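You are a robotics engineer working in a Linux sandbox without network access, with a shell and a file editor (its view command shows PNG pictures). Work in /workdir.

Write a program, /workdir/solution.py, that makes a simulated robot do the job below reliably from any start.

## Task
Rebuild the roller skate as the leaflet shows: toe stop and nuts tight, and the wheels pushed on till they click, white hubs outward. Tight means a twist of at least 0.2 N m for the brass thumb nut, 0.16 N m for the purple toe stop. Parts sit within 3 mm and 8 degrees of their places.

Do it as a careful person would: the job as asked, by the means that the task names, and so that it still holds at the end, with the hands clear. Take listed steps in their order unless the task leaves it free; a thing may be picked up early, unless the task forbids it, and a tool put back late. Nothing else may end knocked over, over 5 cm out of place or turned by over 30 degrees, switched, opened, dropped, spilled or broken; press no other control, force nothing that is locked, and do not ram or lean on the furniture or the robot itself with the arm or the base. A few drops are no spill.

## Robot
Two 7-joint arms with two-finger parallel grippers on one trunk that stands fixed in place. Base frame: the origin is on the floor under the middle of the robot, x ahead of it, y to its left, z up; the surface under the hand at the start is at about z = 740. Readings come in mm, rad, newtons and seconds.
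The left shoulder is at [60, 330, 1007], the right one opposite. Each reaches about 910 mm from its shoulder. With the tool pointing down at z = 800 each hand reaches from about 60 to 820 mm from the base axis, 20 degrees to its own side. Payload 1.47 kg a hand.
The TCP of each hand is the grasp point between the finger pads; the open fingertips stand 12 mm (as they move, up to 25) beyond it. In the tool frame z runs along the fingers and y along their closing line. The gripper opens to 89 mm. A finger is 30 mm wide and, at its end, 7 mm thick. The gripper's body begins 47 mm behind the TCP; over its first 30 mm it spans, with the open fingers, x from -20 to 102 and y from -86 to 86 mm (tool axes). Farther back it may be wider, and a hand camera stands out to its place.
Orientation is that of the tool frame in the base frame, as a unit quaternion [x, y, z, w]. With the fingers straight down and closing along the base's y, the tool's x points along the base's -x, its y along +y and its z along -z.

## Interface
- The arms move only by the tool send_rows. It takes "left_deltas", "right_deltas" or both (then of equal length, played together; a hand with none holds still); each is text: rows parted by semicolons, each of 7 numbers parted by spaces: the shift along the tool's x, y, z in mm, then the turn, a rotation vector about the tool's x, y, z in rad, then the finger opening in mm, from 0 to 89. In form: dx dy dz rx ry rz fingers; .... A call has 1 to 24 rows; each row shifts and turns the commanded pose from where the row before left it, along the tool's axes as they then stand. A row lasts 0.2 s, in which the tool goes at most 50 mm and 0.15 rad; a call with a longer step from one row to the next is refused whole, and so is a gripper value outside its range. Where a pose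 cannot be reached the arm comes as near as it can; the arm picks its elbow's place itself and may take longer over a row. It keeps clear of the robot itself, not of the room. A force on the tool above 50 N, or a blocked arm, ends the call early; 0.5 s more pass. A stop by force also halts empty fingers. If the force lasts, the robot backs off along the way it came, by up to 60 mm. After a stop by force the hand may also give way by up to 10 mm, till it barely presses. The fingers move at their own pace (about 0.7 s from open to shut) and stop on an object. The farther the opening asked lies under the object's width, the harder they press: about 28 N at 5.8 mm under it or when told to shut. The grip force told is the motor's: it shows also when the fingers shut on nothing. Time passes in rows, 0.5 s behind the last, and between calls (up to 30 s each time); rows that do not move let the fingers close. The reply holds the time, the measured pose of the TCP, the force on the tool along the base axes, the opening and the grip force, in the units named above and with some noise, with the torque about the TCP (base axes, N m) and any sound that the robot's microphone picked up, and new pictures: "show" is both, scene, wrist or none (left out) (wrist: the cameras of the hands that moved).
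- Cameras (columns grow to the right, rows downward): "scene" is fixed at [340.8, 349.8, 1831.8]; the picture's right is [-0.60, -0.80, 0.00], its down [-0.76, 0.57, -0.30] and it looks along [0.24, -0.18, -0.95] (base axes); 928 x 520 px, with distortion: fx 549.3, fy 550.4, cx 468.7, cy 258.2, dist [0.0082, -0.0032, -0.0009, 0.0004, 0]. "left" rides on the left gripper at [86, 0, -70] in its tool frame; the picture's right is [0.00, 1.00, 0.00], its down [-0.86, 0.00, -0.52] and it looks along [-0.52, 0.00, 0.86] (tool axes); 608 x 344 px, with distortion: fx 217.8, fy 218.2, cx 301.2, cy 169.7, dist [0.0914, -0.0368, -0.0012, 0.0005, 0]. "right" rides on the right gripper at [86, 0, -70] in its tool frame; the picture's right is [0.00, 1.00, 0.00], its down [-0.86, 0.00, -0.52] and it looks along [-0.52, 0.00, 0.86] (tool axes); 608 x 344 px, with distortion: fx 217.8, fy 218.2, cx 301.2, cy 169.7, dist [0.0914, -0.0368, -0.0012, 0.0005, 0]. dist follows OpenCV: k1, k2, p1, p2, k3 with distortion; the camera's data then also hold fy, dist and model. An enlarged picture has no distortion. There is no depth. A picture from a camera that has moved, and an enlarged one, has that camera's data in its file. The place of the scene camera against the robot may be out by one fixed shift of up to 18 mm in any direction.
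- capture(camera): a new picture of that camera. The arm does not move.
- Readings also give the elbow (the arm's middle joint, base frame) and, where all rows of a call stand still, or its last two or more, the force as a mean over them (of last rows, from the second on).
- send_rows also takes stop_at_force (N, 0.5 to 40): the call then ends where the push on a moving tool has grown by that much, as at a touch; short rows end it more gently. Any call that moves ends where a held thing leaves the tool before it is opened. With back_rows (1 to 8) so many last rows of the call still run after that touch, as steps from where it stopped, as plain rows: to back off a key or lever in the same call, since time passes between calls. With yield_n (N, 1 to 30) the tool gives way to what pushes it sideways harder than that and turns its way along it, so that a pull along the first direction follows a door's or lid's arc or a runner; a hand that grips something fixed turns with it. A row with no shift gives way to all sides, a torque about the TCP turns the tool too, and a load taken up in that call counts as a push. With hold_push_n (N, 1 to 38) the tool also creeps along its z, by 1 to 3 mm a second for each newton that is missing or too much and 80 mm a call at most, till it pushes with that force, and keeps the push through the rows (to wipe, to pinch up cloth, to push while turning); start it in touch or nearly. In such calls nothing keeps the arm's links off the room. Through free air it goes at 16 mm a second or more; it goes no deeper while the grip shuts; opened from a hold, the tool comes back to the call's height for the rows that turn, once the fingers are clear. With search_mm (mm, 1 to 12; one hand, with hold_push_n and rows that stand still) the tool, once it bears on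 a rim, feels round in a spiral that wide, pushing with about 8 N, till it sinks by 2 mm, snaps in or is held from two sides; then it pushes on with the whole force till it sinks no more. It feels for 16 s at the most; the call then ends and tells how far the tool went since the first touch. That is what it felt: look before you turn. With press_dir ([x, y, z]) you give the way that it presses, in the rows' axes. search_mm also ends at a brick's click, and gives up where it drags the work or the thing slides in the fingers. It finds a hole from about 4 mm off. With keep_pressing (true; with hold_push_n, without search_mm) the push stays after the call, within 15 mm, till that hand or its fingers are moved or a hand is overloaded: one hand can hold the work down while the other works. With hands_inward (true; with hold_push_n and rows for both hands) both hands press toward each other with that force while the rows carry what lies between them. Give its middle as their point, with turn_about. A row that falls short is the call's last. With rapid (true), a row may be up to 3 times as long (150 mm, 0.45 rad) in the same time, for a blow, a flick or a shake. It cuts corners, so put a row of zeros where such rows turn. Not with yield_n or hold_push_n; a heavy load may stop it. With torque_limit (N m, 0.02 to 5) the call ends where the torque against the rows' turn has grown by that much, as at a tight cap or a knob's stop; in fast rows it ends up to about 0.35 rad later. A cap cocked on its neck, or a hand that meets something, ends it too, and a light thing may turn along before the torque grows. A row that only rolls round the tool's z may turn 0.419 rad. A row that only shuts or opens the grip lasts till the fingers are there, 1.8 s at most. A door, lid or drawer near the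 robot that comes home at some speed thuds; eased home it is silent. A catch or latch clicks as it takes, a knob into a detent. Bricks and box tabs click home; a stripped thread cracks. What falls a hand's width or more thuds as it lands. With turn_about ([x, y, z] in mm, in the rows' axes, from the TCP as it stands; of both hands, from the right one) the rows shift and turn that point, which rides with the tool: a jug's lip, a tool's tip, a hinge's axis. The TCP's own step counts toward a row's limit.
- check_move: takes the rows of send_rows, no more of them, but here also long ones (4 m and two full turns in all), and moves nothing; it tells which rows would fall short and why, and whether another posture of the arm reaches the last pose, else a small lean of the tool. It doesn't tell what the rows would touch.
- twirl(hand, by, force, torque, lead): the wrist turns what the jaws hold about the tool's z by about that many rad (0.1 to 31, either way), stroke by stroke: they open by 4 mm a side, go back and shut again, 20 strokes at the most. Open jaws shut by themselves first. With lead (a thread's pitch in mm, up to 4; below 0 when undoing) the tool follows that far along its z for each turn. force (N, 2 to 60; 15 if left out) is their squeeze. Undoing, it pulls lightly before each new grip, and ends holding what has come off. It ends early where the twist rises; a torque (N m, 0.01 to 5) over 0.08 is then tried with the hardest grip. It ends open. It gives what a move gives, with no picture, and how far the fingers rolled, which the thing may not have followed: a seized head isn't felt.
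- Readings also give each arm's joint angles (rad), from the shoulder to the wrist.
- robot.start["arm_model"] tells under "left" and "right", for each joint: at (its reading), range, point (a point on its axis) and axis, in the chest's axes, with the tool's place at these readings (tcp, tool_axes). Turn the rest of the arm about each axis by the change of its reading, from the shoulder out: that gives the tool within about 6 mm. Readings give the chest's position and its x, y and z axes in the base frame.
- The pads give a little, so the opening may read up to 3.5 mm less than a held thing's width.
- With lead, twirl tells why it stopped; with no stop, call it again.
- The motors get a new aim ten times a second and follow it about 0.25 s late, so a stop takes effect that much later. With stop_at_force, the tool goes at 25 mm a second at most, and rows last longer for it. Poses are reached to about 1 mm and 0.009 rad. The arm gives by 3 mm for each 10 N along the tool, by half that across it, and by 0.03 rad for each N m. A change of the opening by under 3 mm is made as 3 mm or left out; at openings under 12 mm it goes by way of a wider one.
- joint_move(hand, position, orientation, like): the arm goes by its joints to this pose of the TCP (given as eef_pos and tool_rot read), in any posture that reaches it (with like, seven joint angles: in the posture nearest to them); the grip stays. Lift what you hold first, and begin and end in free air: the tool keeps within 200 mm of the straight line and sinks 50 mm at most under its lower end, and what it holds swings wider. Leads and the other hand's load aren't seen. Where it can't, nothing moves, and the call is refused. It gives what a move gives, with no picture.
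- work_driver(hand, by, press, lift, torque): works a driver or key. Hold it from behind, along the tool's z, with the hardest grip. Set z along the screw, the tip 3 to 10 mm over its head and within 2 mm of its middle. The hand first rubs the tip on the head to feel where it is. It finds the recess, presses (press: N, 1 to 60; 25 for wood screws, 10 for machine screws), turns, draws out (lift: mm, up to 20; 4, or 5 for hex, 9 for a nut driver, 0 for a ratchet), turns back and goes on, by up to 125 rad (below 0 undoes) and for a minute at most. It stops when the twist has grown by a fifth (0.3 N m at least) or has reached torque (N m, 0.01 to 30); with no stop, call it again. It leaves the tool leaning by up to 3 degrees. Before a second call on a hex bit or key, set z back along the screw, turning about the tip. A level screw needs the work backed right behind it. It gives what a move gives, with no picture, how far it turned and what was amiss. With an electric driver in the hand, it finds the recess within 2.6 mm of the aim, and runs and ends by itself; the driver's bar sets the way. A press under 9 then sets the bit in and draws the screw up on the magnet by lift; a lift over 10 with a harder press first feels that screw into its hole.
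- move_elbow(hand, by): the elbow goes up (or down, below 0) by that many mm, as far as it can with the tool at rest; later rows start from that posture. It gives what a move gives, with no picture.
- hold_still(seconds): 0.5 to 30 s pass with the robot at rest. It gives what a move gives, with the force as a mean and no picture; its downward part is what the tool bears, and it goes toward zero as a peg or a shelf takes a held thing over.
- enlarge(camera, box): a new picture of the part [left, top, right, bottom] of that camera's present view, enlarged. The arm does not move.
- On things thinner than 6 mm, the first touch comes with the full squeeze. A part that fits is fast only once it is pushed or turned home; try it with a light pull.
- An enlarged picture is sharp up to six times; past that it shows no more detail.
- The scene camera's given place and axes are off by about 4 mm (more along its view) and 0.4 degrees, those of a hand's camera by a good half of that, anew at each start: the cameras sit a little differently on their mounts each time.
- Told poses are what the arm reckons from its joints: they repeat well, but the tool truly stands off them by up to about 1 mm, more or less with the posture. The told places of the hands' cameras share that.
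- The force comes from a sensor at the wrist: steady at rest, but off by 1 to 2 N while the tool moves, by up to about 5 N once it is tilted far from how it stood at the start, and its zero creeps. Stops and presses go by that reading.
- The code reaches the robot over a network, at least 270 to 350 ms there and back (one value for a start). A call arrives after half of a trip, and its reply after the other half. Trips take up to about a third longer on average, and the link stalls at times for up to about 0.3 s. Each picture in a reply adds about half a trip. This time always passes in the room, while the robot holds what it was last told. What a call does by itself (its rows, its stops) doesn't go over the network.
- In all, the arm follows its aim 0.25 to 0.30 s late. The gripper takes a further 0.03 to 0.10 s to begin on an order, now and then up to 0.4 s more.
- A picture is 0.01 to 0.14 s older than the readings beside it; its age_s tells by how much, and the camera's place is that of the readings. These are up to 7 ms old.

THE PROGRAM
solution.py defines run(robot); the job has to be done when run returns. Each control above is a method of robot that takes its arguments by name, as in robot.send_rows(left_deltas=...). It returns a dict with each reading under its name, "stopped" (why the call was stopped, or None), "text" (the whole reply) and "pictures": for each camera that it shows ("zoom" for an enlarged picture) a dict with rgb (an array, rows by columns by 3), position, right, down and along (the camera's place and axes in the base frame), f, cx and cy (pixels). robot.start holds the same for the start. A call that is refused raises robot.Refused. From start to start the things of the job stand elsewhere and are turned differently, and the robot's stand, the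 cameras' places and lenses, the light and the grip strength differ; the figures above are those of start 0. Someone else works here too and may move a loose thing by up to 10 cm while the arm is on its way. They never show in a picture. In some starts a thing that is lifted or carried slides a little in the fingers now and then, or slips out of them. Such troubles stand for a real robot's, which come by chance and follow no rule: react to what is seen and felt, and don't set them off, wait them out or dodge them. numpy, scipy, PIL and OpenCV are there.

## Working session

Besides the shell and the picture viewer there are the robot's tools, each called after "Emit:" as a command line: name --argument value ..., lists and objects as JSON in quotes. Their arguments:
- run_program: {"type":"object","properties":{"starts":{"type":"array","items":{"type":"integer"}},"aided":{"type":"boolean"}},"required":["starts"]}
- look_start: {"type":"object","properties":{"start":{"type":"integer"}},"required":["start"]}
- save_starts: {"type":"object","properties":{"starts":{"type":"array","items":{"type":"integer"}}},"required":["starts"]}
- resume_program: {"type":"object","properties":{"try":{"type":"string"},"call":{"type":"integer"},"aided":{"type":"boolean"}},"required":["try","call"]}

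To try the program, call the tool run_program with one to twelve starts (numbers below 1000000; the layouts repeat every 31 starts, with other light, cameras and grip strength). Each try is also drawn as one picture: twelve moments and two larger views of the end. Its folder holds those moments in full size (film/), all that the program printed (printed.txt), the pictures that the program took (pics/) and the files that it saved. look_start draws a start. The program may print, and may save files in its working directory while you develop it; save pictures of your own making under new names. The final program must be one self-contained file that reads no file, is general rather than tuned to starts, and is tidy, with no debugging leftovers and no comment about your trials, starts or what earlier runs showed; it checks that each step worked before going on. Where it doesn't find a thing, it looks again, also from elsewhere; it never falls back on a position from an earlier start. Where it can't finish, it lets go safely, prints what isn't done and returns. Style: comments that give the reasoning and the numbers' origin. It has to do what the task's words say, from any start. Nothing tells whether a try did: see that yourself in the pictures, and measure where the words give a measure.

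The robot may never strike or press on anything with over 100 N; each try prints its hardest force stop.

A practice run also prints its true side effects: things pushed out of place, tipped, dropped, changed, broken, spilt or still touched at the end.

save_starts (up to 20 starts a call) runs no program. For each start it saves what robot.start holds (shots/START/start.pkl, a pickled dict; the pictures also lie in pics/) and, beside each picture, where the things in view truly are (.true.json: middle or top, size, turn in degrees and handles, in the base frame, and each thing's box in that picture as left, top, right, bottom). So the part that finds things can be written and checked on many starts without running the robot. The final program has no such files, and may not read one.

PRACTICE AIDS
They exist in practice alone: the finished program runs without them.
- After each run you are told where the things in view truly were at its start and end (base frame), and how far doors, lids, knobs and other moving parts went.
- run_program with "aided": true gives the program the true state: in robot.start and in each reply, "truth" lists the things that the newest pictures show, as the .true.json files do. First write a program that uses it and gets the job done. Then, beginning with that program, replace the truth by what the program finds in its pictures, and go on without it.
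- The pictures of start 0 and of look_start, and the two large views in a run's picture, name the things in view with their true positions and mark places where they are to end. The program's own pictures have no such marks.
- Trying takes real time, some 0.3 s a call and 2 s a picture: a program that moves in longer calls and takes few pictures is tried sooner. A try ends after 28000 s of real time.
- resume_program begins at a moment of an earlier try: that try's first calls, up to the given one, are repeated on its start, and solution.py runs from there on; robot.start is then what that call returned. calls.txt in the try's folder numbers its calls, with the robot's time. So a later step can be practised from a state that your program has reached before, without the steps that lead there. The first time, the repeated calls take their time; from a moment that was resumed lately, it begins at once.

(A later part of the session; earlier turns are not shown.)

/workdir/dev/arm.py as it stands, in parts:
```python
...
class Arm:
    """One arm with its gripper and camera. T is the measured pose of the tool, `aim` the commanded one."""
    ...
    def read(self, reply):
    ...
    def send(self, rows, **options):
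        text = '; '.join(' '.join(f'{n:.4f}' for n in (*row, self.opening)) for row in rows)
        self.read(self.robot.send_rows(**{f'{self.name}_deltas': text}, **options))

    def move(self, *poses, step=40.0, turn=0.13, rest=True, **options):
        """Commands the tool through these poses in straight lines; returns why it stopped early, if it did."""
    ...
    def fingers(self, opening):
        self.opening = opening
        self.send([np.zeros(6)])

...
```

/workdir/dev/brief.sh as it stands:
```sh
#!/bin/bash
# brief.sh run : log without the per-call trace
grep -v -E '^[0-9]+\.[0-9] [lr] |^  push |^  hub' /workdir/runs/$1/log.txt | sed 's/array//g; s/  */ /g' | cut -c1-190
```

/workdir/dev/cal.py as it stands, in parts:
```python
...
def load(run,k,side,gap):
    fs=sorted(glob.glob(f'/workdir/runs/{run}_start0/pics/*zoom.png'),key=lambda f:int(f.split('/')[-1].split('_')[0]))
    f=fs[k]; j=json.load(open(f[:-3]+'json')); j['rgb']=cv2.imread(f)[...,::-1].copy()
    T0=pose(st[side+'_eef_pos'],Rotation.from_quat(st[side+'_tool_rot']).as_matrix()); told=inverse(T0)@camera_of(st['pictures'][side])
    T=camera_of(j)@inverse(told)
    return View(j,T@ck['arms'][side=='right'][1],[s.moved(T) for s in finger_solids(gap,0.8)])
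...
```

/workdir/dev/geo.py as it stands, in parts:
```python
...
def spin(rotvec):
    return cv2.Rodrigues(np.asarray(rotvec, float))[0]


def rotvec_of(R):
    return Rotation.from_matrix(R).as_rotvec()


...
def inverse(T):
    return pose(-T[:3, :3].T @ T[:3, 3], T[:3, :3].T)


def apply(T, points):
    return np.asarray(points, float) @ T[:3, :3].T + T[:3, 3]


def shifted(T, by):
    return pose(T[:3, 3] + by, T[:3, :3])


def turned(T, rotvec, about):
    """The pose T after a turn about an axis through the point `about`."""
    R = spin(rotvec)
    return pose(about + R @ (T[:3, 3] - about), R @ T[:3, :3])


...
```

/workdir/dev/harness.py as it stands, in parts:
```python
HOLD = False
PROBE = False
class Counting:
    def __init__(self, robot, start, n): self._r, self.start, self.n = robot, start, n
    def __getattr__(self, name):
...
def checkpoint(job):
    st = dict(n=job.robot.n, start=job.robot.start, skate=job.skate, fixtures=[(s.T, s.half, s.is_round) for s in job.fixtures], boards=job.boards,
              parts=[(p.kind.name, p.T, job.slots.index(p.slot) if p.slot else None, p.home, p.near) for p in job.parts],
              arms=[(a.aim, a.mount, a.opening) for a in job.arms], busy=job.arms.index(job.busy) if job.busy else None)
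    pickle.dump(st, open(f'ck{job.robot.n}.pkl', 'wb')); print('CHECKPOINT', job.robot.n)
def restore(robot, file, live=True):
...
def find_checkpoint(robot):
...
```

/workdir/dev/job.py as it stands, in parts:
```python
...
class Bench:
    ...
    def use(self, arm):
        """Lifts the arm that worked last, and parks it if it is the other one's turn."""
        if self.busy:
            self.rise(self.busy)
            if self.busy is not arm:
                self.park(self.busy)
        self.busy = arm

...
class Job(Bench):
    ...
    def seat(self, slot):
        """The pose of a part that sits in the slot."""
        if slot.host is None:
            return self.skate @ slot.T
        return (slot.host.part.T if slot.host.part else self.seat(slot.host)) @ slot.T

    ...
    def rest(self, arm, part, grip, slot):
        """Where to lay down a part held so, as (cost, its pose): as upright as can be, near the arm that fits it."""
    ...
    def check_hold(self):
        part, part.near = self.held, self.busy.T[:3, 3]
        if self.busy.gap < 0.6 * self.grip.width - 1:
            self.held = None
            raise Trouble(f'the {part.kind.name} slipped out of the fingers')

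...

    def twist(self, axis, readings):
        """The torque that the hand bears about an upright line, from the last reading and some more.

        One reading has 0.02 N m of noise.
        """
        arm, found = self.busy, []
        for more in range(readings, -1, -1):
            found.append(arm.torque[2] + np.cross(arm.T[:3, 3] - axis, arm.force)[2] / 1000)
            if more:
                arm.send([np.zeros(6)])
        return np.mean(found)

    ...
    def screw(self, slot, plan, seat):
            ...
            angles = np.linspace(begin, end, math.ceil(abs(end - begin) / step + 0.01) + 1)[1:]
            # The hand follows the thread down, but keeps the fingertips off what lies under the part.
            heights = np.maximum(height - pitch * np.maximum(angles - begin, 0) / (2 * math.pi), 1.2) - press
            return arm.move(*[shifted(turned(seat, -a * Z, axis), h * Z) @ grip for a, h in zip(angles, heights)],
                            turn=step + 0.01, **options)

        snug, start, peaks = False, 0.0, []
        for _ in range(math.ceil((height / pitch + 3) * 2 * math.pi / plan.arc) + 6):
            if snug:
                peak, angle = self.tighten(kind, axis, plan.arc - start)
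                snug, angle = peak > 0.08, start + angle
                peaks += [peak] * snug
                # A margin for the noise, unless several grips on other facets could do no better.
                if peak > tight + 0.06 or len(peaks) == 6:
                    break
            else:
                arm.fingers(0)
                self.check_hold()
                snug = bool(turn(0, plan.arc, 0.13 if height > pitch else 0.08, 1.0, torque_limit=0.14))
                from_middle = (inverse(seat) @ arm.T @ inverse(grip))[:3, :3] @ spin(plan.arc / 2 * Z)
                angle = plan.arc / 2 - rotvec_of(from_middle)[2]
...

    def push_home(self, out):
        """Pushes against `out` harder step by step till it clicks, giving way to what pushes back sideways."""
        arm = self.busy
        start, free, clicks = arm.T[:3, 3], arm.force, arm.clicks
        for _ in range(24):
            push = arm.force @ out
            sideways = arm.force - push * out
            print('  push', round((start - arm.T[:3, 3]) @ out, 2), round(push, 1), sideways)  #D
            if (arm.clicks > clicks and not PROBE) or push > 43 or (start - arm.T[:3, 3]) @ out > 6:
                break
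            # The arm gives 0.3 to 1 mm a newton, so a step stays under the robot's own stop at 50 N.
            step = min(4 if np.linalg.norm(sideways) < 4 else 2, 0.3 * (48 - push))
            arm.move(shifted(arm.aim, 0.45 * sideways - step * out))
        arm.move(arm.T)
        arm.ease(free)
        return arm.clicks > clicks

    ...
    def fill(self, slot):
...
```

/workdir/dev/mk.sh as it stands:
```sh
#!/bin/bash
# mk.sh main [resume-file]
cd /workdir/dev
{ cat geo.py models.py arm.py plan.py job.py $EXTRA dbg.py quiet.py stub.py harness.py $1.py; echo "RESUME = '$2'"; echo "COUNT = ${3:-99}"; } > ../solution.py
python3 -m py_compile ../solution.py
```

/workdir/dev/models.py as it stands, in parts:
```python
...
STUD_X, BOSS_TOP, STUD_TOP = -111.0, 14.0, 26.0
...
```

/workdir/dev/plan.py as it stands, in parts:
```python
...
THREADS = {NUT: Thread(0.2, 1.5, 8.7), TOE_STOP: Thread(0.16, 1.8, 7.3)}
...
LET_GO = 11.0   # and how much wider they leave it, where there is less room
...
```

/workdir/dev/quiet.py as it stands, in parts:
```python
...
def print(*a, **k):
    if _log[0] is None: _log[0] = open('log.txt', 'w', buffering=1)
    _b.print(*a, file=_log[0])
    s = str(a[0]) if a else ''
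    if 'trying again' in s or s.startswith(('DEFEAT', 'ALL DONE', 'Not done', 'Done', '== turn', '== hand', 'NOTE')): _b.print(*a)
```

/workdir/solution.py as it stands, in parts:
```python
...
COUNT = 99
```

```bash
cd /workdir/dev; python3 - <<'E'
s=open('job.py').read()
s=s.replace("""                peaks += [peak] * snug
""","""                if snug:
                    peaks.append(peak)
""")
open('job.py','w').write(s)
E
for s in 10 12 15; do echo "--- $s"; ./brief.sh 029_start$s; done
```

```text
--- 10
calib left 0.6 [ 3.33 1.09 -3.67]
calib right 0.58 [ 1.01 1. -5.82]
skate 0.71 [717.56 110.37 903.3 ] [-0.04 -0.04 0.04]
board 1 0.56 [693.46 386.12 750.59] [ 0. 0. -12.87]
board -1 0.46 [ 761.56 -218.9 750.87] [ 0. 0. 10.18]
 wide toe stop [589.76 56.6 755. ] [[589.0, 50.0, 756.0]]
 stray 0.82 [589.03 50.38 756.72] [-0.04 0. 1. ]
 two looks 0.76 [589.55 50.08 754.81] [ 0. -0. 1.] air -0.8 leaning 0.77 [589.67 49.99 754.75] [-0.01 -0.01 1. ]
CHECKPOINT 27
== toe stop: left cost 7.63 from [589.55 50.1 755.56] z [ 0.49 0.59 -0.64] -> [ 0.59 -0.49 -0.64] arc 80
 pick toe stop 0.71 (([589.75, 50.51, 755.6 ]), ([0.2 , 0.41, 0.04]), ([ 0., 0., -0.]))
 held 0.62 [ 0.92 -0.09 0.42] [ 0.01 -0.05 -0. ] slid 0.66 [ 1.64 -0.01 0.73] [ 0.68 -4.11 -0.02]
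 host 0.62 [-0.16 0.41 -0.01] pin 0.61 [ 0.19 0.04 -0. ]
 felt 4.77 [1.16 0.18 4.75]
 stroke 7.3 True 60 [ 1.01 -0.04 4.38] F [-1.6 -1.4 -0.9] 37.6
 step 0.05 0.024 [0.3 0.1 0.2] 37.6
 step 0.1 0.039 [-0.1 0. 0.5] 37.6
 step 0.15 0.049 [0. 0.2 0.2] 37.6
 step 0.2 0.082 [ 0. -0.2 0.2] 37.6
 step 0.25 0.082 [2.1 1.1 0.5] 37.6
 step 0.3 0.087 [0.2 0.1 0.4] 37.6
 step 0.35 0.108 [-0.1 0. 0.4] 37.6
 step 0.4 0.135 [-0.2 0. 0.3] 37.6
 step 0.45 0.182 [-0.7 -0.3 0.3] 37.6
 step 0.5 0.179 [1.5 1.1 0.1] 37.6
 step 0.55 0.156 [-0.9 2.7 -2.1] 37.6
 step 0.6 0.219 [-0.9 0.5 -1.8] 37.6
 step 0.65 0.198 [-1.1 0.8 -1.5] 37.6
 step 0.7 0.244 [0.9 1.5 0.5] 37.6
 step 0.75 0.222 [-0.9 0.9 0.3] 37.6
 step 0.8 0.256 [-1.6 0.6 -0.1] 37.6
 step 0.85 0.252 [ 1.7 -1. -0.3] 37.6
 tightened 0.256 drift 0.226 0.85
--- 12
calib left 0.46 [ 2. 2.49 -2.37]
calib right 0.55 [ 0.98 3.11 -0.27]
skate 0.65 [719.18 108.65 903.56] [-0.03 -0.04 0.06]
board 1 0.46 [663.69 293.98 750.51] [ -0. 0. -10.17]
board -1 0.58 [ 789.03 -163.15 750.81] [ 0. 0. -3.45]
 wide toe stop [513.16 -3.31 755. ] [[510.0, -12.0, 756.0]]
 stray 0.84 [510.83 -12.09 756.07] [ 0. -0.02 1. ]
 two looks 0.82 [510.84 -11.86 754.84] [0. 0. 1.] air -0.7 leaning 0.82 [510.92 -11.8 754.81] [0.01 0.01 1. ]
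CHECKPOINT 26
== toe stop: left cost 4.31 from [510.85 -11.85 755.54] z [ 0.26 0.22 -0.94] -> [-0.12 0.32 -0.94] arc 180
 pick toe stop 0.65 (([513.57, -12.08, 756. ]), ([ 2.72, -0.24, 0.46]), ([-0., 0., -0.]))
toe stop: the fingers closed to 0.0 mm on the toe stop; trying again
 wide toe stop [510.85 -11.85 755. ] [[511.0, 59.0, 756.0]]
 stray 0.83 [510.41 56.74 756.29] [-0.01 -0.01 1. ]
 two looks 0.76 [510.41 56.69 754.82] [0. 0. 1.] air -0.7 leaning 0.77 [510.43 56.76 754.83] [-0.01 0.01 1. ]
== toe stop: left cost 4.64 from [510.41 56.56 755.54] z [ 0.13 -0.11 -0.98] -> [ 0.03 0.17 -0.98] arc 200
 pick toe stop 0.66 (([512.86, 55.33, 755.99]), ([ 2.45, -1.23, 0.45]), ([0., 0., 0.]))
 held 0.58 [-0.5 0.04 0.08] [ 0.01 0.19 -0. ] slid 0.65 [-1.26 0.07 -0.76] [0.07 0.89 0. ]
 host 0.64 [-0.83 2.12 -0.9 ] pin 0.57 [ 0.06 -0.27 0. ]
 felt 4.62 [0.11 0.53 4.62]
 stroke 7.3 False 200 [-1.19 0.62 3.89] F [-2.7 -2.3 -3.4] 37.8
 stroke 6.3 False 200 [-0.92 0.63 5.78] F [-3.7 -0.3 3.1] 37.4
 stroke 5.3 False 200 [-0.95 0.62 5.29] F [-1.9 -0.5 3.2] 37.4
 stroke 4.3 False 200 [-0.92 0.6 3.48] F [-1.9 -0.7 3. ] 37.1
 stroke 3.3 False 200 [-1.09 0.69 2.7 ] F [-1. -1.5 2.7] 37.4
 stroke 2.3 False 199 [-1.2 0.81 1.59] F [-0.3 -2. 2.8] 37.4
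 stroke 1.31 False 199 [-0.87 0.66 0.49] F [-4.8 -0.6 2.4] 37.8
 stroke 0.31 True 23 [-0.08 0.21 0.77] F [0.1 1.3 0.5] 37.8
 step 0.05 0.194 [-2.2 1.4 -0.1] 37.8
 step 0.1 0.221 [ 1.6 -0.3 -0.4] 37.8
 step 0.15 0.24 [ 0.8 -0.5 -0.5] 37.8
 step 0.2 0.265 [-2.2 1.2 2.1] 37.8
 step 0.25 0.303 [ 1.9 -1. -0.4] 37.8
 tightened 0.303 drift 0.006 0.25
--- 15
calib left 0.53 [-0.91 3.09 1.33]
calib right 0.56 [-0.89 -0.15 0.15]
skate 0.73 [718.07 109.56 901.78] [-0.09 0.07 -0.06]
board 1 0.62 [697.17 311.86 750.66] [ 0. 0. -11.45]
board -1 0.7 [ 696.4 -262.41 750.38] [ -0. 0. -23.46]
 wide toe stop [590.48 62.08 755. ] [[587.0, 48.0, 756.0]]
 stray 0.82 [586.67 47.75 756.4 ] [-0.01 -0.02 1. ]
 two looks 0.78 [586.68 47.78 754.5 ] [ 0. -0. 1.] air -1.1 leaning 0.79 [586.74 47.69 754.46] [ 0.01 -0.01 1. ]
CHECKPOINT 26
== toe stop: left cost 7.63 from [586.69 47.82 755.55] z [ 0.49 0.59 -0.64] -> [ 0.59 -0.49 -0.64] arc 80
 pick toe stop 0.73 (([588.71, 48.57, 756.31]), ([2.02, 0.75, 0.75]), ([-0., 0., -0.]))
 held 0.69 [0.9 0.25 0.43] [ 0.01 -0.07 0. ] slid 0.72 [1.34 0.27 0.62] [ 0.16 -2.5 0. ]
 host 0.72 [ 0.48 -0.74 0.72] pin 0.72 [ 0.09 -0. -0. ]
 felt 4.67 [-0.37 0.97 4.67]
 stroke 7.3 False 80 [-1.48 0.35 4.39] F [-4.9 2.3 -4.3] 37.6
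 stroke 6.9 False 80 [-1.44 0.45 6.45] F [-1.6 0.8 2.4] 37.6
 stroke 6.5 False 80 [-1.6 -0.08 6.59] F [ 0.1 -0.4 3.1] 37.6
 stroke 6.1 False 80 [-1.62 0.12 5.76] F [-2.8 1. 3.2] 37.6
 stroke 5.7 False 80 [-1.7 -0.06 5.16] F [-3.3 1.4 2.6] 38.1
 stroke 5.29 False 80 [-1.47 0.08 5.49] F [-4.2 2.4 3.3] 37.2
 stroke 4.89 False 80 [-1.67 -0.13 4.68] F [-3.2 1. 3.9] 38.1
 stroke 4.49 False 80 [-1.54 0.16 4.76] F [-3.7 2.2 3.8] 37.2
 stroke 4.09 False 80 [-1.54 0.75 4.05] F [-2.8 2.1 3.3] 38.1
 stroke 3.69 False 80 [-1.76 0.26 2.75] F [-4.5 1.9 2.1] 37.6
 stroke 3.29 False 80 [-1.62 0.02 2.84] F [-4.1 2.6 3.1] 37.6
 stroke 2.88 False 80 [-1.64 0.6 2.76] F [-3.6 1.7 3.7] 37.6
 stroke 2.48 False 80 [-1.74 0.4 2.35] F [-5.7 2.6 4.2] 37.6
 stroke 2.08 False 80 [-1.76 0.1 2.48] F [-4.7 2.9 4.2] 38.1
 stroke 1.68 False 80 [-1.57 -0.06 1.1 ] F [-1.4 0.4 3.1] 37.2
 stroke 1.28 True 24 [-0.16 0.45 1.73] F [ 0.2 -0.1 1.6] 38.1
 step 0.05 0.034 [0.4 0. 0.1] 38.1
 step 0.1 0.019 [-0.1 0.1 0. ] 38.1
 step 0.15 0.036 [-0.3 -0.3 -0.1] 38.1
 step 0.2 0.106 [-0.6 -0.3 -0.1] 38.1
 step 0.25 0.129 [-0.4 -0.8 0. ] 38.1
 step 0.3 0.122 [-0.9 2. 0.1] 38.1
 step 0.35 0.118 [-0.3 -0.4 0.1] 38.1
 step 0.4 0.138 [-0.7 -1. -0.2] 38.1
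 step 0.45 0.16 [1.9 0.2 0.1] 38.1
 step 0.5 0.158 [-2.3 1.5 0.8] 38.1
 step 0.55 0.173 [-0.8 -0.2 -0.2] 38.1
 step 0.6 0.152 [-1.2 -0.4 -0.4] 38.1
 step 0.65 0.149 [ 1.3 0.7 -0.5] 38.1
 step 0.7 0.171 [-1. -0.4 -0.6] 38.1
 step 0.75 0.132 [-1. -0.7 -0.6] 38.1
 step 0.8 0.145 [ 1.6 -0.2 -0.4] 38.1
 step 0.85 0.157 [-2.4 1. -0.5] 38.1
 tightened 0.173 drift 0.133 0.85
```

```bash
cd /workdir/runs; tail -n 75 029_start10/log.txt | cut -c1-200; echo; tail -n 72 029_start15/log.txt | grep -v step | cut -c1-170 | awk 'NR<12 || NR>42'
```

```text
62.4 l move<take<attempt p[584.8  44.6 778.7] F[ 0.8 -1.9 -0.5] M[0.23 0.04 0.21] g58.0 q1.0 0.8 -0.2 1.6 -0.9 1.0 2.2
64.2 l fingers<take<attempt p[584.7  44.6 778.8] F[ 0.6 -2.1 -0.6] M[0.24 0.01 0.2 ] g37.6 q1.0 0.8 -0.2 1.6 -0.9 1.0 2.2
70.1 l move<carry<slide_on p[ 618.5   90.1 1019.2] F[-1.   0.5 -0.9] M[-0.09 -0.16  0.02] g37.6 q0.4 0.1 0.0 2.1 0.5 0.3 -0.6
72.0 l move<carry<slide_on p[623.   96.7 979.7] F[-1.5  0.2 -0.9] M[-0.06 -0.19  0.09] g37.6 q0.3 0.1 0.1 2.1 1.4 0.2 -1.6
  held 0.62 [ 0.92 -0.09  0.42] [ 0.01 -0.05 -0.  ] slid 0.66 [ 1.64 -0.01  0.73] [ 0.68 -4.11 -0.02]
  host 0.62 [-0.16  0.41 -0.01] pin 0.61 [ 0.19  0.04 -0.  ]
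75.3 l move<slide_on<attempt p[600.2 116.7 970.4] F[-1.5  0.1 -0.8] M[-0.05 -0.17  0.1 ] g37.6 q0.3 0.1 0.1 2.2 1.5 0.2 -1.7
93.8 l press<slide_on<attempt p[600.5 115.7 960.2] F[ 4.2 -1.8 -1.8] M[-0.27 -0.31  0.11] g37.6 q0.3 0.1 0.1 2.2 1.6 0.2 -1.8 the left tool went since the first touch: [-0.3, -0.2, -0.1]
94.9 l move<ease<press p[600.6 115.7 960.2] F[-1.3  0.  -0.9] M[-0.28 -0.24  0.11] g37.6 q0.3 0.1 0.1 2.2 1.6 0.2 -1.8
  felt 4.77 [1.16 0.18 4.75]
95.9 l fingers<screw<attempt p[600.6 115.7 960.2] F[-1.7  0.4 -1.6] M[-0.27 -0.15  0.09] g37.6 q0.3 0.1 0.1 2.2 1.6 0.2 -1.8
99.0 l move<turn<screw p[608.9 118.4 960. ] F[-1.6 -1.4 -0.9] M[-0.21 -0.09  0.29] g37.6 q0.1 0.5 0.0 1.6 0.9 1.3 -2.0 stopped in row 10 (left hand): the torque grew by the amount asked; the commanded
  stroke 7.3 True 60 [ 1.01 -0.04  4.38] F [-1.6 -1.4 -0.9] 37.6
100.3 l fingers<screw<attempt p[608.9 118.4 960. ] F[-2.6  0.  -0.6] M[-0.07 -0.23  0.29] g49.1 q0.1 0.5 0.0 1.6 0.9 1.3 -2.0
102.4 l move<turn<screw p[600.  116.3 963.6] F[-1.6  0.1 -1. ] M[-0.09 -0.24  0.12] g49.1 q0.3 0.1 0.1 2.2 1.6 0.2 -1.7
103.4 l twist<tighten<screw p[600.  116.3 963.6] F[-1.7  0.2 -0.9] M[-0.1  -0.24  0.12] g49.1 q0.3 0.1 0.1 2.2 1.6 0.2 -1.7
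104.5 l twist<tighten<screw p[600.  116.3 963.6] F[-1.6  0.2 -0.7] M[-0.08 -0.21  0.11] g49.1 q0.3 0.1 0.1 2.2 1.6 0.2 -1.7
105.6 l twist<tighten<screw p[600.  116.3 963.6] F[-1.7  0.4 -0.9] M[-0.11 -0.24  0.1 ] g49.1 q0.3 0.1 0.1 2.2 1.6 0.2 -1.7
106.9 l fingers<tighten<screw p[600.1 116.5 963.7] F[-1.3  0.5 -0.6] M[-0.11 -0.21  0.11] g37.6 q0.3 0.1 0.1 2.2 1.6 0.2 -1.7
107.9 l move<tighten<screw p[600.6 116.9 963.6] F[-1.2  0.7 -0.7] M[-0.07 -0.22  0.15] g37.6 q0.3 0.1 0.1 2.2 1.5 0.3 -1.7
109.0 l twist<tighten<screw p[600.6 116.9 963.6] F[-1.4  0.5 -0.7] M[-0.1  -0.19  0.13] g37.6 q0.3 0.1 0.1 2.2 1.5 0.3 -1.7
   step 0.05 0.024 [0.3 0.1 0.2] 37.6
110.1 l move<tighten<screw p[600.9 117.2 963.6] F[-1.7  0.3 -0.4] M[-0.09 -0.18  0.14] g37.6 q0.2 0.1 0.1 2.2 1.5 0.3 -1.8
111.2 l twist<tighten<screw p[600.9 117.2 963.6] F[-1.8  0.4 -0.4] M[-0.08 -0.19  0.16] g37.6 q0.2 0.1 0.1 2.2 1.5 0.3 -1.8
   step 0.1 0.039 [-0.1  0.   0.5] 37.6
112.3 l move<tighten<screw p[600.8 117.7 963.8] F[-1.8  0.5 -0.5] M[-0.11 -0.2   0.16] g37.6 q0.2 0.1 0.1 2.2 1.4 0.4 -1.8
113.3 l twist<tighten<screw p[600.7 117.7 963.8] F[-1.7  0.6 -0.7] M[-0.13 -0.21  0.16] g37.6 q0.2 0.1 0.1 2.2 1.4 0.4 -1.8
   step 0.15 0.049 [0.  0.2 0.2] 37.6
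114.4 l move<tighten<screw p[601.2 118.  963.8] F[-1.9  0.2 -0.6] M[-0.06 -0.22  0.2 ] g37.6 q0.2 0.1 0.1 2.2 1.4 0.4 -1.8
115.5 l twist<tighten<screw p[601.2 118.  963.8] F[-1.7  0.2 -0.7] M[-0.1  -0.22  0.18] g37.6 q0.2 0.1 0.1 2.2 1.4 0.4 -1.8
   step 0.2 0.082 [ 0.  -0.2  0.2] 37.6
116.5 l move<tighten<screw p[601.8 118.1 963.6] F[-0.1  1.4 -0.5] M[-0.07 -0.2   0.21] g37.6 q0.2 0.1 0.1 2.2 1.4 0.5 -1.8
117.6 l twist<tighten<screw p[601.8 118.1 963.6] F[ 0.4  1.5 -0.4] M[-0.06 -0.19  0.21] g37.6 q0.2 0.1 0.1 2.2 1.4 0.5 -1.8
   step 0.25 0.082 [2.1 1.1 0.5] 37.6
118.7 l move<tighten<screw p[602.2 118.4 963.6] F[-1.   0.4 -0.5] M[-0.1  -0.22  0.2 ] g37.6 q0.2 0.1 0.1 2.2 1.3 0.6 -1.8
119.8 l twist<tighten<screw p[602.2 118.4 963.6] F[-1.5  0.5 -0.5] M[-0.11 -0.21  0.2 ] g37.6 q0.2 0.1 0.1 2.2 1.3 0.6 -1.8
   step 0.3 0.087 [0.2 0.1 0.4] 37.6
120.9 l move<tighten<screw p[602.7 118.8 963.6] F[-1.9  0.6 -0.5] M[-0.08 -0.21  0.21] g37.6 q0.2 0.1 0.1 2.1 1.3 0.6 -1.8
121.9 l twist<tighten<screw p[602.7 118.8 963.6] F[-1.8  0.4 -0.5] M[-0.09 -0.22  0.22] g37.6 q0.2 0.1 0.1 2.1 1.3 0.6 -1.8
   step 0.35 0.108 [-0.1  0.   0.4] 37.6
123.0 l move<tighten<screw p[603.2 119.  963.6] F[-2.3  0.6 -0.5] M[-0.08 -0.22  0.25] g37.6 q0.2 0.1 0.1 2.1 1.3 0.7 -1.8
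124.1 l twist<tighten<screw p[603.2 119.  963.6] F[-1.9  0.4 -0.6] M[-0.09 -0.22  0.23] g37.6 q0.2 0.1 0.1 2.1 1.3 0.7 -1.8
   step 0.4 0.135 [-0.2  0.   0.3] 37.6
125.2 l move<tighten<screw p[603.6 119.3 963.9] F[-2.8  0.  -0.6] M[-0.09 -0.26  0.29] g37.6 q0.1 0.1 0.1 2.1 1.2 0.7 -1.9
126.2 l twist<tighten<screw p[603.6 119.3 963.9] F[-2.4  0.1 -0.6] M[-0.1  -0.25  0.27] g37.6 q0.1 0.1 0.1 2.1 1.2 0.7 -1.9
   step 0.45 0.182 [-0.7 -0.3  0.3] 37.6
127.3 l move<tighten<screw p[604.  119.4 963.9] F[-0.5  1.3 -0.7] M[-0.08 -0.27  0.29] g37.6 q0.1 0.2 0.0 2.1 1.2 0.8 -1.9
128.4 l twist<tighten<screw p[604.  119.4 963.9] F[-0.2  1.5 -0.8] M[-0.09 -0.29  0.31] g37.6 q0.1 0.2 0.0 2.1 1.2 0.8 -1.9
   step 0.5 0.179 [1.5 1.1 0.1] 37.6
130.3 l move<tighten<screw p[604.4 119.4 963.6] F[-2.7  3.  -2.7] M[-0.1  -0.35  0.27] g37.6 q0.1 0.2 0.0 2.0 1.2 0.8 -1.9
131.4 l twist<tighten<screw p[604.4 119.4 963.6] F[-2.6  3.1 -3. ] M[-0.1  -0.39  0.25] g37.6 q0.1 0.2 0.0 2.0 1.2 0.8 -1.9
   step 0.55 0.156 [-0.9  2.7 -2.1] 37.6
132.4 l move<tighten<screw p[604.8 119.5 963.6] F[-2.2  1.  -2.7] M[-0.08 -0.31  0.33] g37.6 q0.1 0.2 0.0 2.0 1.1 0.9 -1.9
133.5 l twist<tighten<screw p[604.8 119.5 963.6] F[-2.6  0.9 -2.7] M[-0.08 -0.34  0.31] g37.6 q0.1 0.2 0.0 2.0 1.1 0.9 -1.9
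   step 0.6 0.219 [-0.9  0.5 -1.8] 37.6
134.6 l move<tighten<screw p[605.4 119.7 963.6] F[-2.7  1.7 -2.2] M[ 0.09 -0.47  0.31] g37.6 q0.1 0.2 0.0 2.0 1.1 0.9 -1.9
135.7 l twist<tighten<screw p[605.4 119.7 963.6] F[-2.8  1.2 -2.4] M[ 0.04 -0.43  0.28] g37.6 q0.1 0.2 0.0 2.0 1.1 0.9 -1.9
   step 0.65 0.198 [-1.1  0.8 -1.5] 37.6
136.8 l move<tighten<screw p[605.8 119.7 963.6] F[-1.5  1.8 -0.5] M[-0.04 -0.3   0.35] g37.6 q0.1 0.2 0.0 1.9 1.1 1.0 -1.9
137.8 l twist<tighten<screw p[605.8 119.7 963.6] F[-0.8  1.9 -0.4] M[-0.01 -0.3   0.36] g37.6 q0.1 0.2 0.0 1.9 1.1 1.0 -1.9
   step 0.7 0.244 [0.9 1.5 0.5] 37.6
138.9 l move<tighten<screw p[606.1 119.6 963.7] F[-2.5  1.6 -0.6] M[-0.07 -0.28  0.33] g37.6 q0.1 0.3 0.0 1.9 1.1 1.0 -1.9
140.0 l twist<tighten<screw p[606.1 119.6 963.7] F[-2.6  1.3 -0.6] M[-0.07 -0.27  0.31] g37.6 q0.1 0.3 0.0 1.9 1.1 1.0 -1.9
   step 0.75 0.222 [-0.9  0.9  0.3] 37.6
141.1 l move<tighten<screw p[606.6 119.7 963.7] F[-3.7  1.2 -1. ] M[ 0.07 -0.46  0.35] g37.6 q0.1 0.3 0.0 1.9 1.0 1.1 -2.0
142.1 l twist<tighten<screw p[606.6 119.7 963.7] F[-3.3  1.  -1. ] M[ 0.04 -0.44  0.34] g37.6 q0.1 0.3 0.0 1.9 1.0 1.1 -2.0
   step 0.8 0.256 [-1.6  0.6 -0.1] 37.6
143.3 l move<tighten<screw p[607.1 119.8 963.8] F[ 0.5 -1.  -1.3] M[-0.18 -0.44  0.38] g37.6 q0.1 0.3 0.0 1.8 1.0 1.1 -2.0
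144.4 l twist<tighten<screw p[607.  119.8 963.8] F[ 0.  -0.6 -1.2] M[-0.19 -0.46  0.37] g37.6 q0.1 0.3 0.0 1.8 1.0 1.1 -2.0
   step 0.85 0.252 [ 1.7 -1.  -0.3] 37.6
146.5 l fingers<tighten<screw p[606.  120.6 963.5] F[-2.7 -0.1 -0.4] M[-0.05 -0.26  0.33] g49.1 q0.1 0.3 0.0 1.8 1.0 1.1 -2.0
147.6 l twist<tighten<screw p[606.  120.6 963.6] F[-2.7  0.  -0.6] M[-0.07 -0.26  0.32] g49.1 q0.1 0.3 0.0 1.8 1.0 1.1 -2.0
148.6 l twist<tighten<screw p[606.  120.6 963.6] F[-2.6  0.1 -0.4] M[-0.06 -0.25  0.31] g49.1 q0.1 0.3 0.0 1.8 1.0 1.1 -2.0
149.7 l twist<tighten<screw p[606.  120.6 963.6] F[-2.6  0.  -0.6] M[-0.08 -0.25  0.32] g49.1 q0.1 0.3 0.0 1.8 1.0 1.1 -2.0
  tightened 0.256 drift 0.226 0.85

203.6 l fingers<screw<attempt p[610.5 117.1 957.9] F[-1.5 -1.5  0. ] M[ 0.14 -0.11  0.05] g48.4 q-0.1 0.7 0.3 1.2 0.6 1.6 -2.1
206.1 l move<turn<screw p[601.3 113.8 957.2] F[-0.8  0.3  1.4] M[0.06 0.07 0.09] g48.4 q0.0 0.1 0.4 2.2 1.6 0.2 -1.8
207.6 l fingers<screw<attempt p[602.  114.8 957.3] F[0.  2.  1.7] M[ 0.21 -0.07  0.09] g37.2 q0.0 0.1 0.4 2.2 1.6 0.2 -1.8
212.9 l move<turn<screw p[610.5 117.  956.7] F[-1.4  0.4  3.1] M[ 0.15 -0.17  0.08] g37.2 q-0.1 0.7 0.3 1.2 0.6 1.6 -2.1
  stroke 1.68 False 80 [-1.57 -0.06  1.1 ] F [-1.4  0.4  3.1] 37.2
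214.2 l fingers<screw<attempt p[611.8 115.4 955.7] F[-1.6 -1.3  0. ] M[ 0.11 -0.1   0.07] g49.3 q-0.1 0.7 0.3 1.2 0.6 1.6 -2.1
216.7 l move<turn<screw p[601.4 113.5 957.3] F[-0.9  0.5  1.3] M[0.04 0.05 0.09] g49.3 q-0.0 0.1 0.4 2.2 1.6 0.2 -1.8
218.6 l fingers<screw<attempt p[602.  114.6 957.3] F[1.5 2.  1.2] M[0.01 0.06 0.05] g38.1 q-0.0 0.1 0.4 2.2 1.6 0.2 -1.8
221.0 l move<turn<screw p[604.2 116.8 957.3] F[ 0.2 -0.1  1.6] M[ 0.13 -0.1   0.22] g38.1 q-0.1 0.2 0.3 2.1 1.2 0.6 -1.8 stopped in row 6 (left hand): the torque grew by 
  stroke 1.28 True 24 [-0.16  0.45  1.73] F [ 0.2 -0.1  1.6] 38.1
222.4 l fingers<screw<attempt p[604.  116.7 957.1] F[-1.4 -0.1  1.3] M[ 0.13 -0.02  0.19] g48.4 q-0.1 0.2 0.3 2.1 1.2 0.6 -1.8
259.1 l move<tighten<screw p[605.9 117.6 956.6] F[-1.6  0.4  0.9] M[ 0.18 -0.09  0.25] g38.1 q-0.1 0.3 0.3 1.9 1.0 0.9 -1.9
260.1 l twist<tighten<screw p[605.9 117.6 956.6] F[-2.   0.1  0.8] M[ 0.18 -0.1   0.25] g38.1 q-0.1 0.3 0.3 1.9 1.0 0.9 -1.9
261.2 l move<tighten<screw p[606.3 117.7 956.5] F[-2.7  0.3  1. ] M[ 0.2  -0.06  0.21] g38.1 q-0.2 0.3 0.3 1.9 1.0 1.0 -1.9
262.3 l twist<tighten<screw p[606.3 117.7 956.5] F[-2.  -0.2  0.8] M[ 0.14 -0.09  0.2 ] g38.1 q-0.2 0.3 0.3 1.9 1.0 1.0 -1.9
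263.6 l move<tighten<screw p[606.6 117.7 956.3] F[-0.3  0.   1.2] M[ 0.19 -0.11  0.24] g38.1 q-0.2 0.3 0.3 1.9 0.9 1.0 -1.9
264.7 l twist<tighten<screw p[606.6 117.7 956.3] F[0.6 0.3 1. ] M[ 0.19 -0.11  0.24] g38.1 q-0.2 0.3 0.3 1.9 0.9 1.0 -1.9
265.8 l move<tighten<screw p[607.1 117.8 956.3] F[-2.6  1.4  0.7] M[ 0.19 -0.18  0.22] g38.1 q-0.2 0.4 0.3 1.8 0.9 1.1 -1.9
266.8 l twist<tighten<screw p[607.1 117.8 956.3] F[-3.4  1.5  0.9] M[ 0.2  -0.19  0.23] g38.1 q-0.2 0.4 0.3 1.8 0.9 1.1 -1.9
268.1 l fingers<tighten<screw p[607.2 117.3 956.7] F[-1.7 -0.9  0.9] M[ 0.18 -0.13  0.22] g49.5 q-0.2 0.4 0.3 1.8 0.9 1.1 -1.9
269.2 l twist<tighten<screw p[607.2 117.3 956.7] F[-1.6 -1.   0.9] M[ 0.19 -0.12  0.22] g49.5 q-0.2 0.4 0.3 1.8 0.9 1.1 -1.9
270.4 l twist<tighten<screw p[607.2 117.3 956.7] F[-1.7 -0.9  0.8] M[ 0.17 -0.13  0.23] g49.5 q-0.2 0.4 0.3 1.8 0.9 1.1 -1.9
271.4 l twist<tighten<screw p[607.2 117.3 956.7] F[-1.4 -1.   1. ] M[ 0.19 -0.09  0.18] g49.5 q-0.2 0.4 0.3 1.8 0.9 1.1 -1.9
  tightened 0.173 drift 0.133 0.85
```

```bash
cd /workdir/dev; tail -3 ../runs/029_start12/calls.txt | cut -c1-200; grep -E "^[0-9]" ../runs/029_start12/log.txt | tail -2 | cut -c1-200
cat > e15.py <<'E'
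def run(robot):
    st = pickle.load(open('/workdir/runs/029_start12/ck26.pkl', 'rb'))
    arm = Arm(Counting(robot, st['start'], 0), 'left')
    arm.read(robot.start); arm.aim = arm.T; arm.opening = 49
    axis = apply(st['skate'], (STUD_X, 0, 20)) + (-0.8, 1.9, 0)
    arm.send([np.zeros(6)]); free = arm.force
    print('NOTE free', arm.torque)
    arm.fingers(0)
    for k in range(22):
        arm.move(shifted(turned(arm.aim, -0.08 * Z, axis), 0.15 * (arm.force - free)))
        print('NOTE', k, arm.torque, arm.force, arm.gap)
    arm.fingers(49); print('NOTE free', arm.torque)
E
./mk.sh e15 ""
```

```text
106 245.6 s send_rows
107 246.7 s send_rows
108 247.8 s send_rows
246.7 l twist<tighten<screw p[609.5 116.  956.4] F[ 0.5 -0.3 -0.5] M[0.06 0.07 0.  ] g48.4 q0.5 0.4 -0.1 1.5 -0.2 1.2 1.6
247.8 l twist<tighten<screw p[609.5 116.  956.4] F[ 0.5 -0.3 -0.6] M[0.07 0.08 0.  ] g48.4 q0.5 0.4 -0.1 1.5 -0.2 1.2 1.6
```

Emit:
resume_program --try "029_start12" --call 108

```text
start 12: the program ran to its end; ended at 278 s after 25 calls; force stops 0; side effects: none; picture: runs/030_start12/film.png
truly, at the start (base frame, mm): steel washer middle [643.0, 185.0, 760.0], turned -100.0 degrees; orange cushion middle [652.0, 240.0, 756.0], turned -100.0 degrees; blue cushion middle [662.0, 294.0, 755.0], turned -100.0 degrees; steel washer middle [671.0, 348.0, 760.0], turned -100.0 degrees; skate truck middle [571.0, 379.0, 773.0], turned -10.0 degrees; steel washer middle [797.0, -55.0, 760.0], turned -93.0 degrees; orange cushion middle [793.0, -109.0, 756.0], turned -93.0 degrees; blue cushion middle [790.0, -164.0, 755.0], turned -93.0 degrees; steel washer middle [787.0, -219.0, 760.0], turned -93.0 degrees; skate truck middle [683.0, -226.0, 773.0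], turned -3.0 degrees; pink wheel middle [539.0, 200.0, 780.0], turned -30.0 degrees; pink wheel middle [550.0, 267.0, 780.0], turned -30.0 degrees; brass thumb nut middle [681.0, 405.0, 755.0], turned -100.0 degrees; pink wheel middle [692.0, -46.0, 780.0], turned -116.0 degrees; pink wheel middle [688.0, -113.0, 780.0], turned -116.0 degrees; brass thumb nut middle [784.0, -277.0, 755.0], turned -93.0 degrees
truly, at the end (base frame, mm): steel washer middle [643.0, 185.0, 760.0], turned -100.0 degrees; orange cushion middle [652.0, 240.0, 756.0], turned -100.0 degrees; blue cushion middle [662.0, 294.0, 755.0], turned -100.0 degrees; steel washer middle [671.0, 348.0, 760.0], turned -100.0 degrees; skate truck middle [571.0, 379.0, 773.0], turned -10.0 degrees; steel washer middle [797.0, -55.0, 760.0], turned -93.0 degrees; orange cushion middle [793.0, -109.0, 756.0], turned -93.0 degrees; blue cushion middle [790.0, -164.0, 755.0], turned -93.0 degrees; steel washer middle [787.0, -219.0, 760.0], turned -93.0 degrees; skate truck middle [683.0, -226.0, 773.0], turned -3.0 degrees; pink wheel middle [539.0, 200.0, 780.0], turned -30.0 degrees; pink wheel middle [550.0, 267.0, 780.0], turned -30.0 degrees; brass thumb nut middle [681.0, 405.0, 755.0], turned -100.0 degrees; pink wheel middle [692.0, -46.0, 780.0], turned -116.0 degrees; pink wheel middle [688.0, -113.0, 780.0], turned -116.0 degrees; brass thumb nut middle [784.0, -277.0, 755.0], turned -93.0 degrees
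NOTE free [0.06 0.06 0.  ]
NOTE 0 [0.03 0.01 0.7 ] [ 1.4 -1.2 -0.5] 37.8
NOTE 1 [0.02 0.07 0.64] [-0.9  0.   0.2] 37.8
NOTE 2 [0.02 0.01 0.53] [-0.8  0.2 -0.3] 37.4
NOTE 3 [0.03 0.07 0.8 ] [ 3.7 -0.2 -0.5] 37.1
NOTE 4 [ 0.05 -0.01  0.91] [ 2.4  1.6 -0.7] 37.4
NOTE 5 [0.05 0.02 0.73] [ 1.3 -0.4  0. ] 37.8
NOTE 6 [0.01 0.01 0.65] [ 0.4 -0.1 -0.4] 37.8
NOTE 7 [0.   0.08 0.58] [ 1.8 -1.1 -0.2] 37.4
NOTE 8 [ 0.06 -0.05  0.82] [ 3.2 -1.5 -0.3] 37.1
NOTE 9 [ 0.04 -0.04  0.86] [ 3.8 -0.7 -0.4] 37.4
NOTE 10 [-0.1  -0.16  0.81] [ 5.5 -0.7 -0.5] 37.8
NOTE 11 [ 0.01 -0.22  0.61] [ 8.7 -1.5 -0.7] 37.4
NOTE 12 [ 0.01 -0.03  0.58] [ 1.9  0.4 -0.4] 37.1
NOTE 13 [0.02 0.09 0.77] [-1.2  2.5  0.2] 37.1
NOTE 14 [-0.03  0.02  0.76] [-1.6  2.1 -0.7] 37.4
NOTE 15 [-0.05 -0.03  0.67] [ 2.5  0.4 -0.3] 37.8
NOTE 16 [-0.02  0.04  0.47] [-0.6 -0.8 -0.7] 37.4
NOTE 17 [-0.01  0.02  0.63] [-0.5 -1.5 -1.2] 37.1
NOTE 18 [-0.03 -0.05  0.81] [ 1.5 -1.7 -1.4] 37.1
NOTE 19 [-0.02 -0.04  0.76] [-1.8 -0.3 -0.9] 37.4
NOTE 20 [-0.05 -0.01  0.71] [ 0.  -0.5 -1.1] 37.8
NOTE 21 [-0.01  0.02  0.47] [ 0.5  0.  -1.3] 37.4
NOTE free [ 0.    0.   -0.02]
```

```bash
cd /workdir/runs; grep -i -E "heard|crack" 030_start12/log.txt | head; grep -h -E "stroke|step|tight" 025_start5/log.txt 025_start7/log.txt | grep -v -E '^[0-9]+\.[0-9] [lr] ' | tail -60 | cut -c1-120
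```

```text
  stroke 11 3.68 False 109 [ 0.17 -1.06  3.14] F [ 2.5 -0.7  1.3] 25.5
  stroke 12 3.23 False 109 [ 0.38 -0.28  2.54] F [ 4.2 -1.1  0.8] 25.5
  stroke 13 2.77 False 109 [ 0.61 -0.47  2.24] F [ 4.  -1.   1.1] 25.5
  stroke 14 2.31 False 109 [ 0.43 -0.4   1.74] F [ 4.2 -1.1  1. ] 25.5
  stroke 15 1.86 False 109 [ 0.41 -0.77  1.34] F [ 4.1 -0.8  0.8] 25.5
  stroke 16 1.4 False 109 [ 0.61 -0.67  0.84] F [ 5.  -1.1  0.8] 25.5
  stroke 17 0.95 False 109 [ 0.53 -0.23  0.87] F [ 4.1 -1.1  0.8] 25.5
  stroke 18 0.49 False 109 [ 0.35 -0.54  0.43] F [ 4.  -1.4  0.1] 25.5
  stroke 19 0.04 True 80 [-0.19  0.18  0.56] F [-0.4  0.5 -0.1] 25.9
   step 0.2 0.113 [ 3.9 -2.4  0.1]
   step 0.4 0.171 [ 3.7 -2.2  0.3]
   step 0.6 0.293 [ 4.  -2.7  0.2]
  tightened 0.22 0.6
   step 0.2 0.117 [-3.2 -1.8  1. ]
   step 0.4 0.162 [-6.8 -1.6  1.6]
   step 0.6 -0.007 [-1.   0.2  0. ]
   step 0.8 0.009 [-3.2 -0.3  4.4]
   step 1.0 0.001 [-3.1  1.   4.8]
   step 1.2 0.016 [-4.1  0.8  4.8]
   step 1.4 0.007 [-4.1  1.7  5.4]
   step 1.6 0.013 [-4.1  1.4  5.3]
   step 1.8 -0.011 [-2.1  1.6  5.2]
   step 1.92 -0.013 [-2.4  1.9  5.5]
  tightened 0.003 1.92
  stroke 22 -0.9 True 0 [-0.92 -1.74  1.1 ] F [-2.3 -1.5  0.8] 26.2
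   step 0.2 0.13 [ 9.9 -2.7 -0.2]
   step 0.4 0.05 [11.2 -2.8 -0.3]
   step 0.6 0.33 [ 6.1 -2.9 -0.1]
  tightened 0.26 0.6
  stroke 0 8.7 False 90 [-1.08 -1.32  6.25] F [-1.5 -2.5 -3.2] 26.9
  stroke 1 8.33 False 90 [-0.98 -1.72  7.69] F [ 1.9 -0.3  0.5] 25.9
  stroke 2 7.95 False 90 [-0.85 -1.39  7.48] F [ 0.2 -1.7  0.6] 26.9
  stroke 3 7.58 False 90 [-1.17 -1.86  6.8 ] F [2.4 0.9 0.5] 25.9
  stroke 4 7.2 False 90 [-0.98 -1.2   6.28] F [ 0.  -2.   1.1] 26.9
  stroke 5 6.83 False 90 [-1.03 -1.62  6.3 ] F [-0.5 -3.   1.2] 25.5
  stroke 6 6.45 False 90 [-0.92 -1.09  5.9 ] F [-0.5 -2.4  1.6] 26.9
  stroke 7 6.08 False 90 [-1.   -1.17  5.51] F [-0.9 -1.7  1.4] 25.5
  stroke 8 5.7 False 90 [-1.26 -1.19  4.89] F [-0.5 -2.1  1.3] 26.9
  stroke 9 5.33 False 90 [-0.76 -0.6   4.69] F [-0.7 -2.4  1.4] 25.5
  stroke 10 4.95 False 90 [-0.75 -0.59  3.79] F [-0.8 -1.4 -0.2] 26.9
  stroke 11 4.58 False 90 [-1.35 -1.    3.79] F [-0.4 -2.1  1.4] 25.5
  stroke 12 4.2 False 90 [-1.14 -0.56  3.49] F [-0.6 -1.8  1.5] 26.9
  stroke 13 3.83 False 90 [-1.24 -1.45  3.32] F [-0.6 -1.8  1.3] 25.5
  stroke 14 3.46 False 90 [-0.84 -1.08  2.82] F [-0.9 -2.   0.7] 26.9
  stroke 15 3.08 False 90 [-1.09 -1.17  2.71] F [-0.1 -1.3  1.3] 25.5
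  stroke 16 2.71 False 90 [-1.07 -0.61  1.82] F [-0.1 -1.5  0.4] 26.9
  stroke 17 2.33 False 90 [-1.11 -0.92  1.9 ] F [-1.8 -2.1  1. ] 25.5
  stroke 18 1.96 False 90 [-1.16 -1.02  1.3 ] F [-0.7 -2.   0.9] 26.9
  stroke 19 1.59 False 90 [-0.89 -0.57  0.52] F [-0.8 -1.8  1.2] 25.5
  stroke 20 1.21 False 90 [-0.9  -1.01  0.39] F [-0.1 -2.3 -0.1] 26.9
  stroke 21 0.84 False 90 [-1.07 -0.76  0.72] F [-0.4 -1.4  2.2] 25.5
  stroke 22 0.47 False 90 [-1.02 -1.29  0.3 ] F [ 0.  -1.8 -0.5] 26.9
  stroke 23 0.09 True 79 [-0.86 -0.74  0.37] F [ 0.5  0.9 -0.4] 25.5
   step 0.2 0.059 [1.5 1.  0.2]
   step 0.4 0.157 [ 0.4 -0.4  0.2]
   step 0.6 0.205 [ 1.3 -0.3  0.4]
   step 0.8 0.24 [4.1 1.4 1.3]
   step 0.925 0.134 [7.7 3.1 0.4]
   step 1.125 0.315 [13.3  6.  -0.1]
  tightened 0.267 1.13
```

```bash
cd /workdir/dev; python3 - <<'E'
s=open('job.py').read()
a=s.index("    def twist(self, axis, readings):")
b=s.index("    def push_home(self, out):")
new='''    def twist(self, axis, readings=1):
        """The torque that the hand bears about an upright line: a mean, for one reading has 0.02 N m of noise."""
        arm, found = self.busy, []
        for k in range(readings):
            if k:
                arm.send([np.zeros(6)])
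            found.append(arm.torque[2] + np.cross(arm.T[:3, 3] - axis, arm.force)[2] / 1000)
        return np.mean(found)

    def tighten(self, kind, axis):
        """Grips a snug part and turns it in small steps, 0.4 rad at most; returns the highest twist, and the angle.

        The robot's own torque stop springs back, so the twist is read at rest. The reading's zero shifts with the
        arm's posture, by up to 0.3 N m a rad, so that is read with open fingers before and after.
        """
        arm, step = self.busy, 0.05
        felt, free = [self.twist(axis, 4)], arm.force
        arm.fingers(0)
        self.check_hold()
        while len(felt) <= STEPS and max(felt) - felt[0] < THREADS[kind].twist + MORE:
            arm.move(shifted(turned(arm.aim, -step * Z, axis), 0.2 * (arm.force - free)))  # it gives way sideways
            felt.append(self.twist(axis, 2))
            print('   step', len(felt) - 1, round(felt[-1] - felt[0], 3), arm.force - free, arm.gap)  #D
        arm.fingers(kind.width + LET_GO)
        zeros = np.linspace(felt[0], self.twist(axis, 4), len(felt))
        print('  tightened', round(max(felt - zeros), 3), 'drift', round(zeros[-1] - zeros[0], 3), len(felt) - 1)  #D
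        return max(felt - zeros), step * (len(felt) - 1)

    def screw(self, slot, plan, seat):
        """Clockwise strokes about the pin: quick ones till the part is snug, then slow ones to the twist."""
        arm, kind, axis, grip = plan.arm, slot.kind, seat[:3, 3], self.grip.T
        tight, pitch, height = THREADS[kind]

        def turn(begin, end, step, press=0.0, **options):
            angles = np.linspace(begin, end, math.ceil(abs(end - begin) / step + 0.01) + 1)[1:]
            # The hand follows the thread down, but keeps the fingertips off what lies under the part.
            heights = np.maximum(height - pitch * np.maximum(angles - begin, 0) / (2 * math.pi), 1.2) - press
            return arm.move(*[shifted(turned(seat, -a * Z, axis), h * Z) @ grip for a, h in zip(angles, heights)],
                            turn=step + 0.01, **options)

        snug, start, limit, peaks = False, 0.0, 0.14, []
        while height > -3 * pitch:
            if snug:
                peak, angle = self.tighten(kind, axis)
                snug, angle = peak > 0.08, start + angle
                if snug:
                    peaks.append(peak)
                else:  # it was the reading's zero that had grown
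                    limit += 0.06
                # A margin for the noise, unless several grips on other facets could do no better.
                if peak > tight + 0.07 or len(peaks) == 8:
                    break
            else:
                arm.fingers(0)
                self.check_hold()
                stopped = turn(0, plan.arc, 0.13 if height > pitch else 0.08, 1.0, torque_limit=limit)
                from_middle = (inverse(seat) @ arm.T @ inverse(grip))[:3, :3] @ spin(plan.arc / 2 * Z)
                angle, loaded = plan.arc / 2 - rotvec_of(from_middle)[2], self.twist(axis)
                print('  stroke', round(height, 2), bool(stopped), round(math.degrees(angle)), (inverse(seat) @ arm.T @ inverse(grip))[:3, 3], 'F', arm.force, arm.gap)  #D
                arm.fingers(kind.width + LET_GO)
                snug = stopped or loaded - self.twist(axis) > 0.1 or height < -pitch
            height, grip = height - pitch * angle / (2 * math.pi), plan.grip.T
            start = 0.21 * (len(peaks) % 3) if snug else 0.0  # the nut has ten facets: a third of one further each time
            turn(angle + 0.01, start, 0.28, rapid=True)
        return max(peaks, default=0.0) > tight + 0.02

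'''
s=s[:a]+new+s[b:]
open('job.py','w').write(s)
h=open('harness.py').read()
h=h.replace("PROBE = False\n","PROBE = False\nSTEPS, MORE = 8, 0.15\n")
open('harness.py','w').write(h)
E
cat > e16.py <<'E'
def run(robot):
    global STEPS, MORE
    job = restore(robot, find_checkpoint(robot))
    todo = [s for s in job.slots if not s.part][:COUNT]
    _t = Job.tighten
    def tighten(self, kind, axis):
        r = _t(self, kind, axis)
        n[0] += 1
        return (min(r[0], 0.2) if n[0] < 6 else r[0]), r[1]
    Job.tighten = tighten
    MORE = 1
    for slot in todo:
        n = [0]
        checkpoint(job)
        job.fill(slot)
    job.use(None)
E
./mk.sh e16 "" 2; ls ../runs/025_start5/ck* ../runs/025_start7/ck*
```

```text
../runs/025_start5/ck128.pkl
../runs/025_start5/ck143.pkl
../runs/025_start5/ck159.pkl
../runs/025_start5/ck176.pkl
../runs/025_start5/ck194.pkl
../runs/025_start5/ck212.pkl
../runs/025_start5/ck229.pkl
../runs/025_start5/ck248.pkl
../runs/025_start5/ck264.pkl
../runs/025_start5/ck27.pkl
../runs/025_start5/ck280.pkl
../runs/025_start5/ck296.pkl
../runs/025_start5/ck433.pkl
../runs/025_start5/ck691.pkl
../runs/025_start5/ck719.pkl
../runs/025_start5/ck746.pkl
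../runs/025_start5/ck772.pkl
../runs/025_start5/ck794.pkl
../runs/025_start7/ck107.pkl
../runs/025_start7/ck124.pkl
../runs/025_start7/ck139.pkl
../runs/025_start7/ck159.pkl
../runs/025_start7/ck177.pkl
../runs/025_start7/ck195.pkl
../runs/025_start7/ck214.pkl
../runs/025_start7/ck233.pkl
../runs/025_start7/ck249.pkl
../runs/025_start7/ck264.pkl
../runs/025_start7/ck27.pkl
../runs/025_start7/ck281.pkl
../runs/025_start7/ck466.pkl
../runs/025_start7/ck605.pkl
../runs/025_start7/ck626.pkl
../runs/025_start7/ck652.pkl
../runs/025_start7/ck676.pkl
../runs/025_start7/ck700.pkl
```

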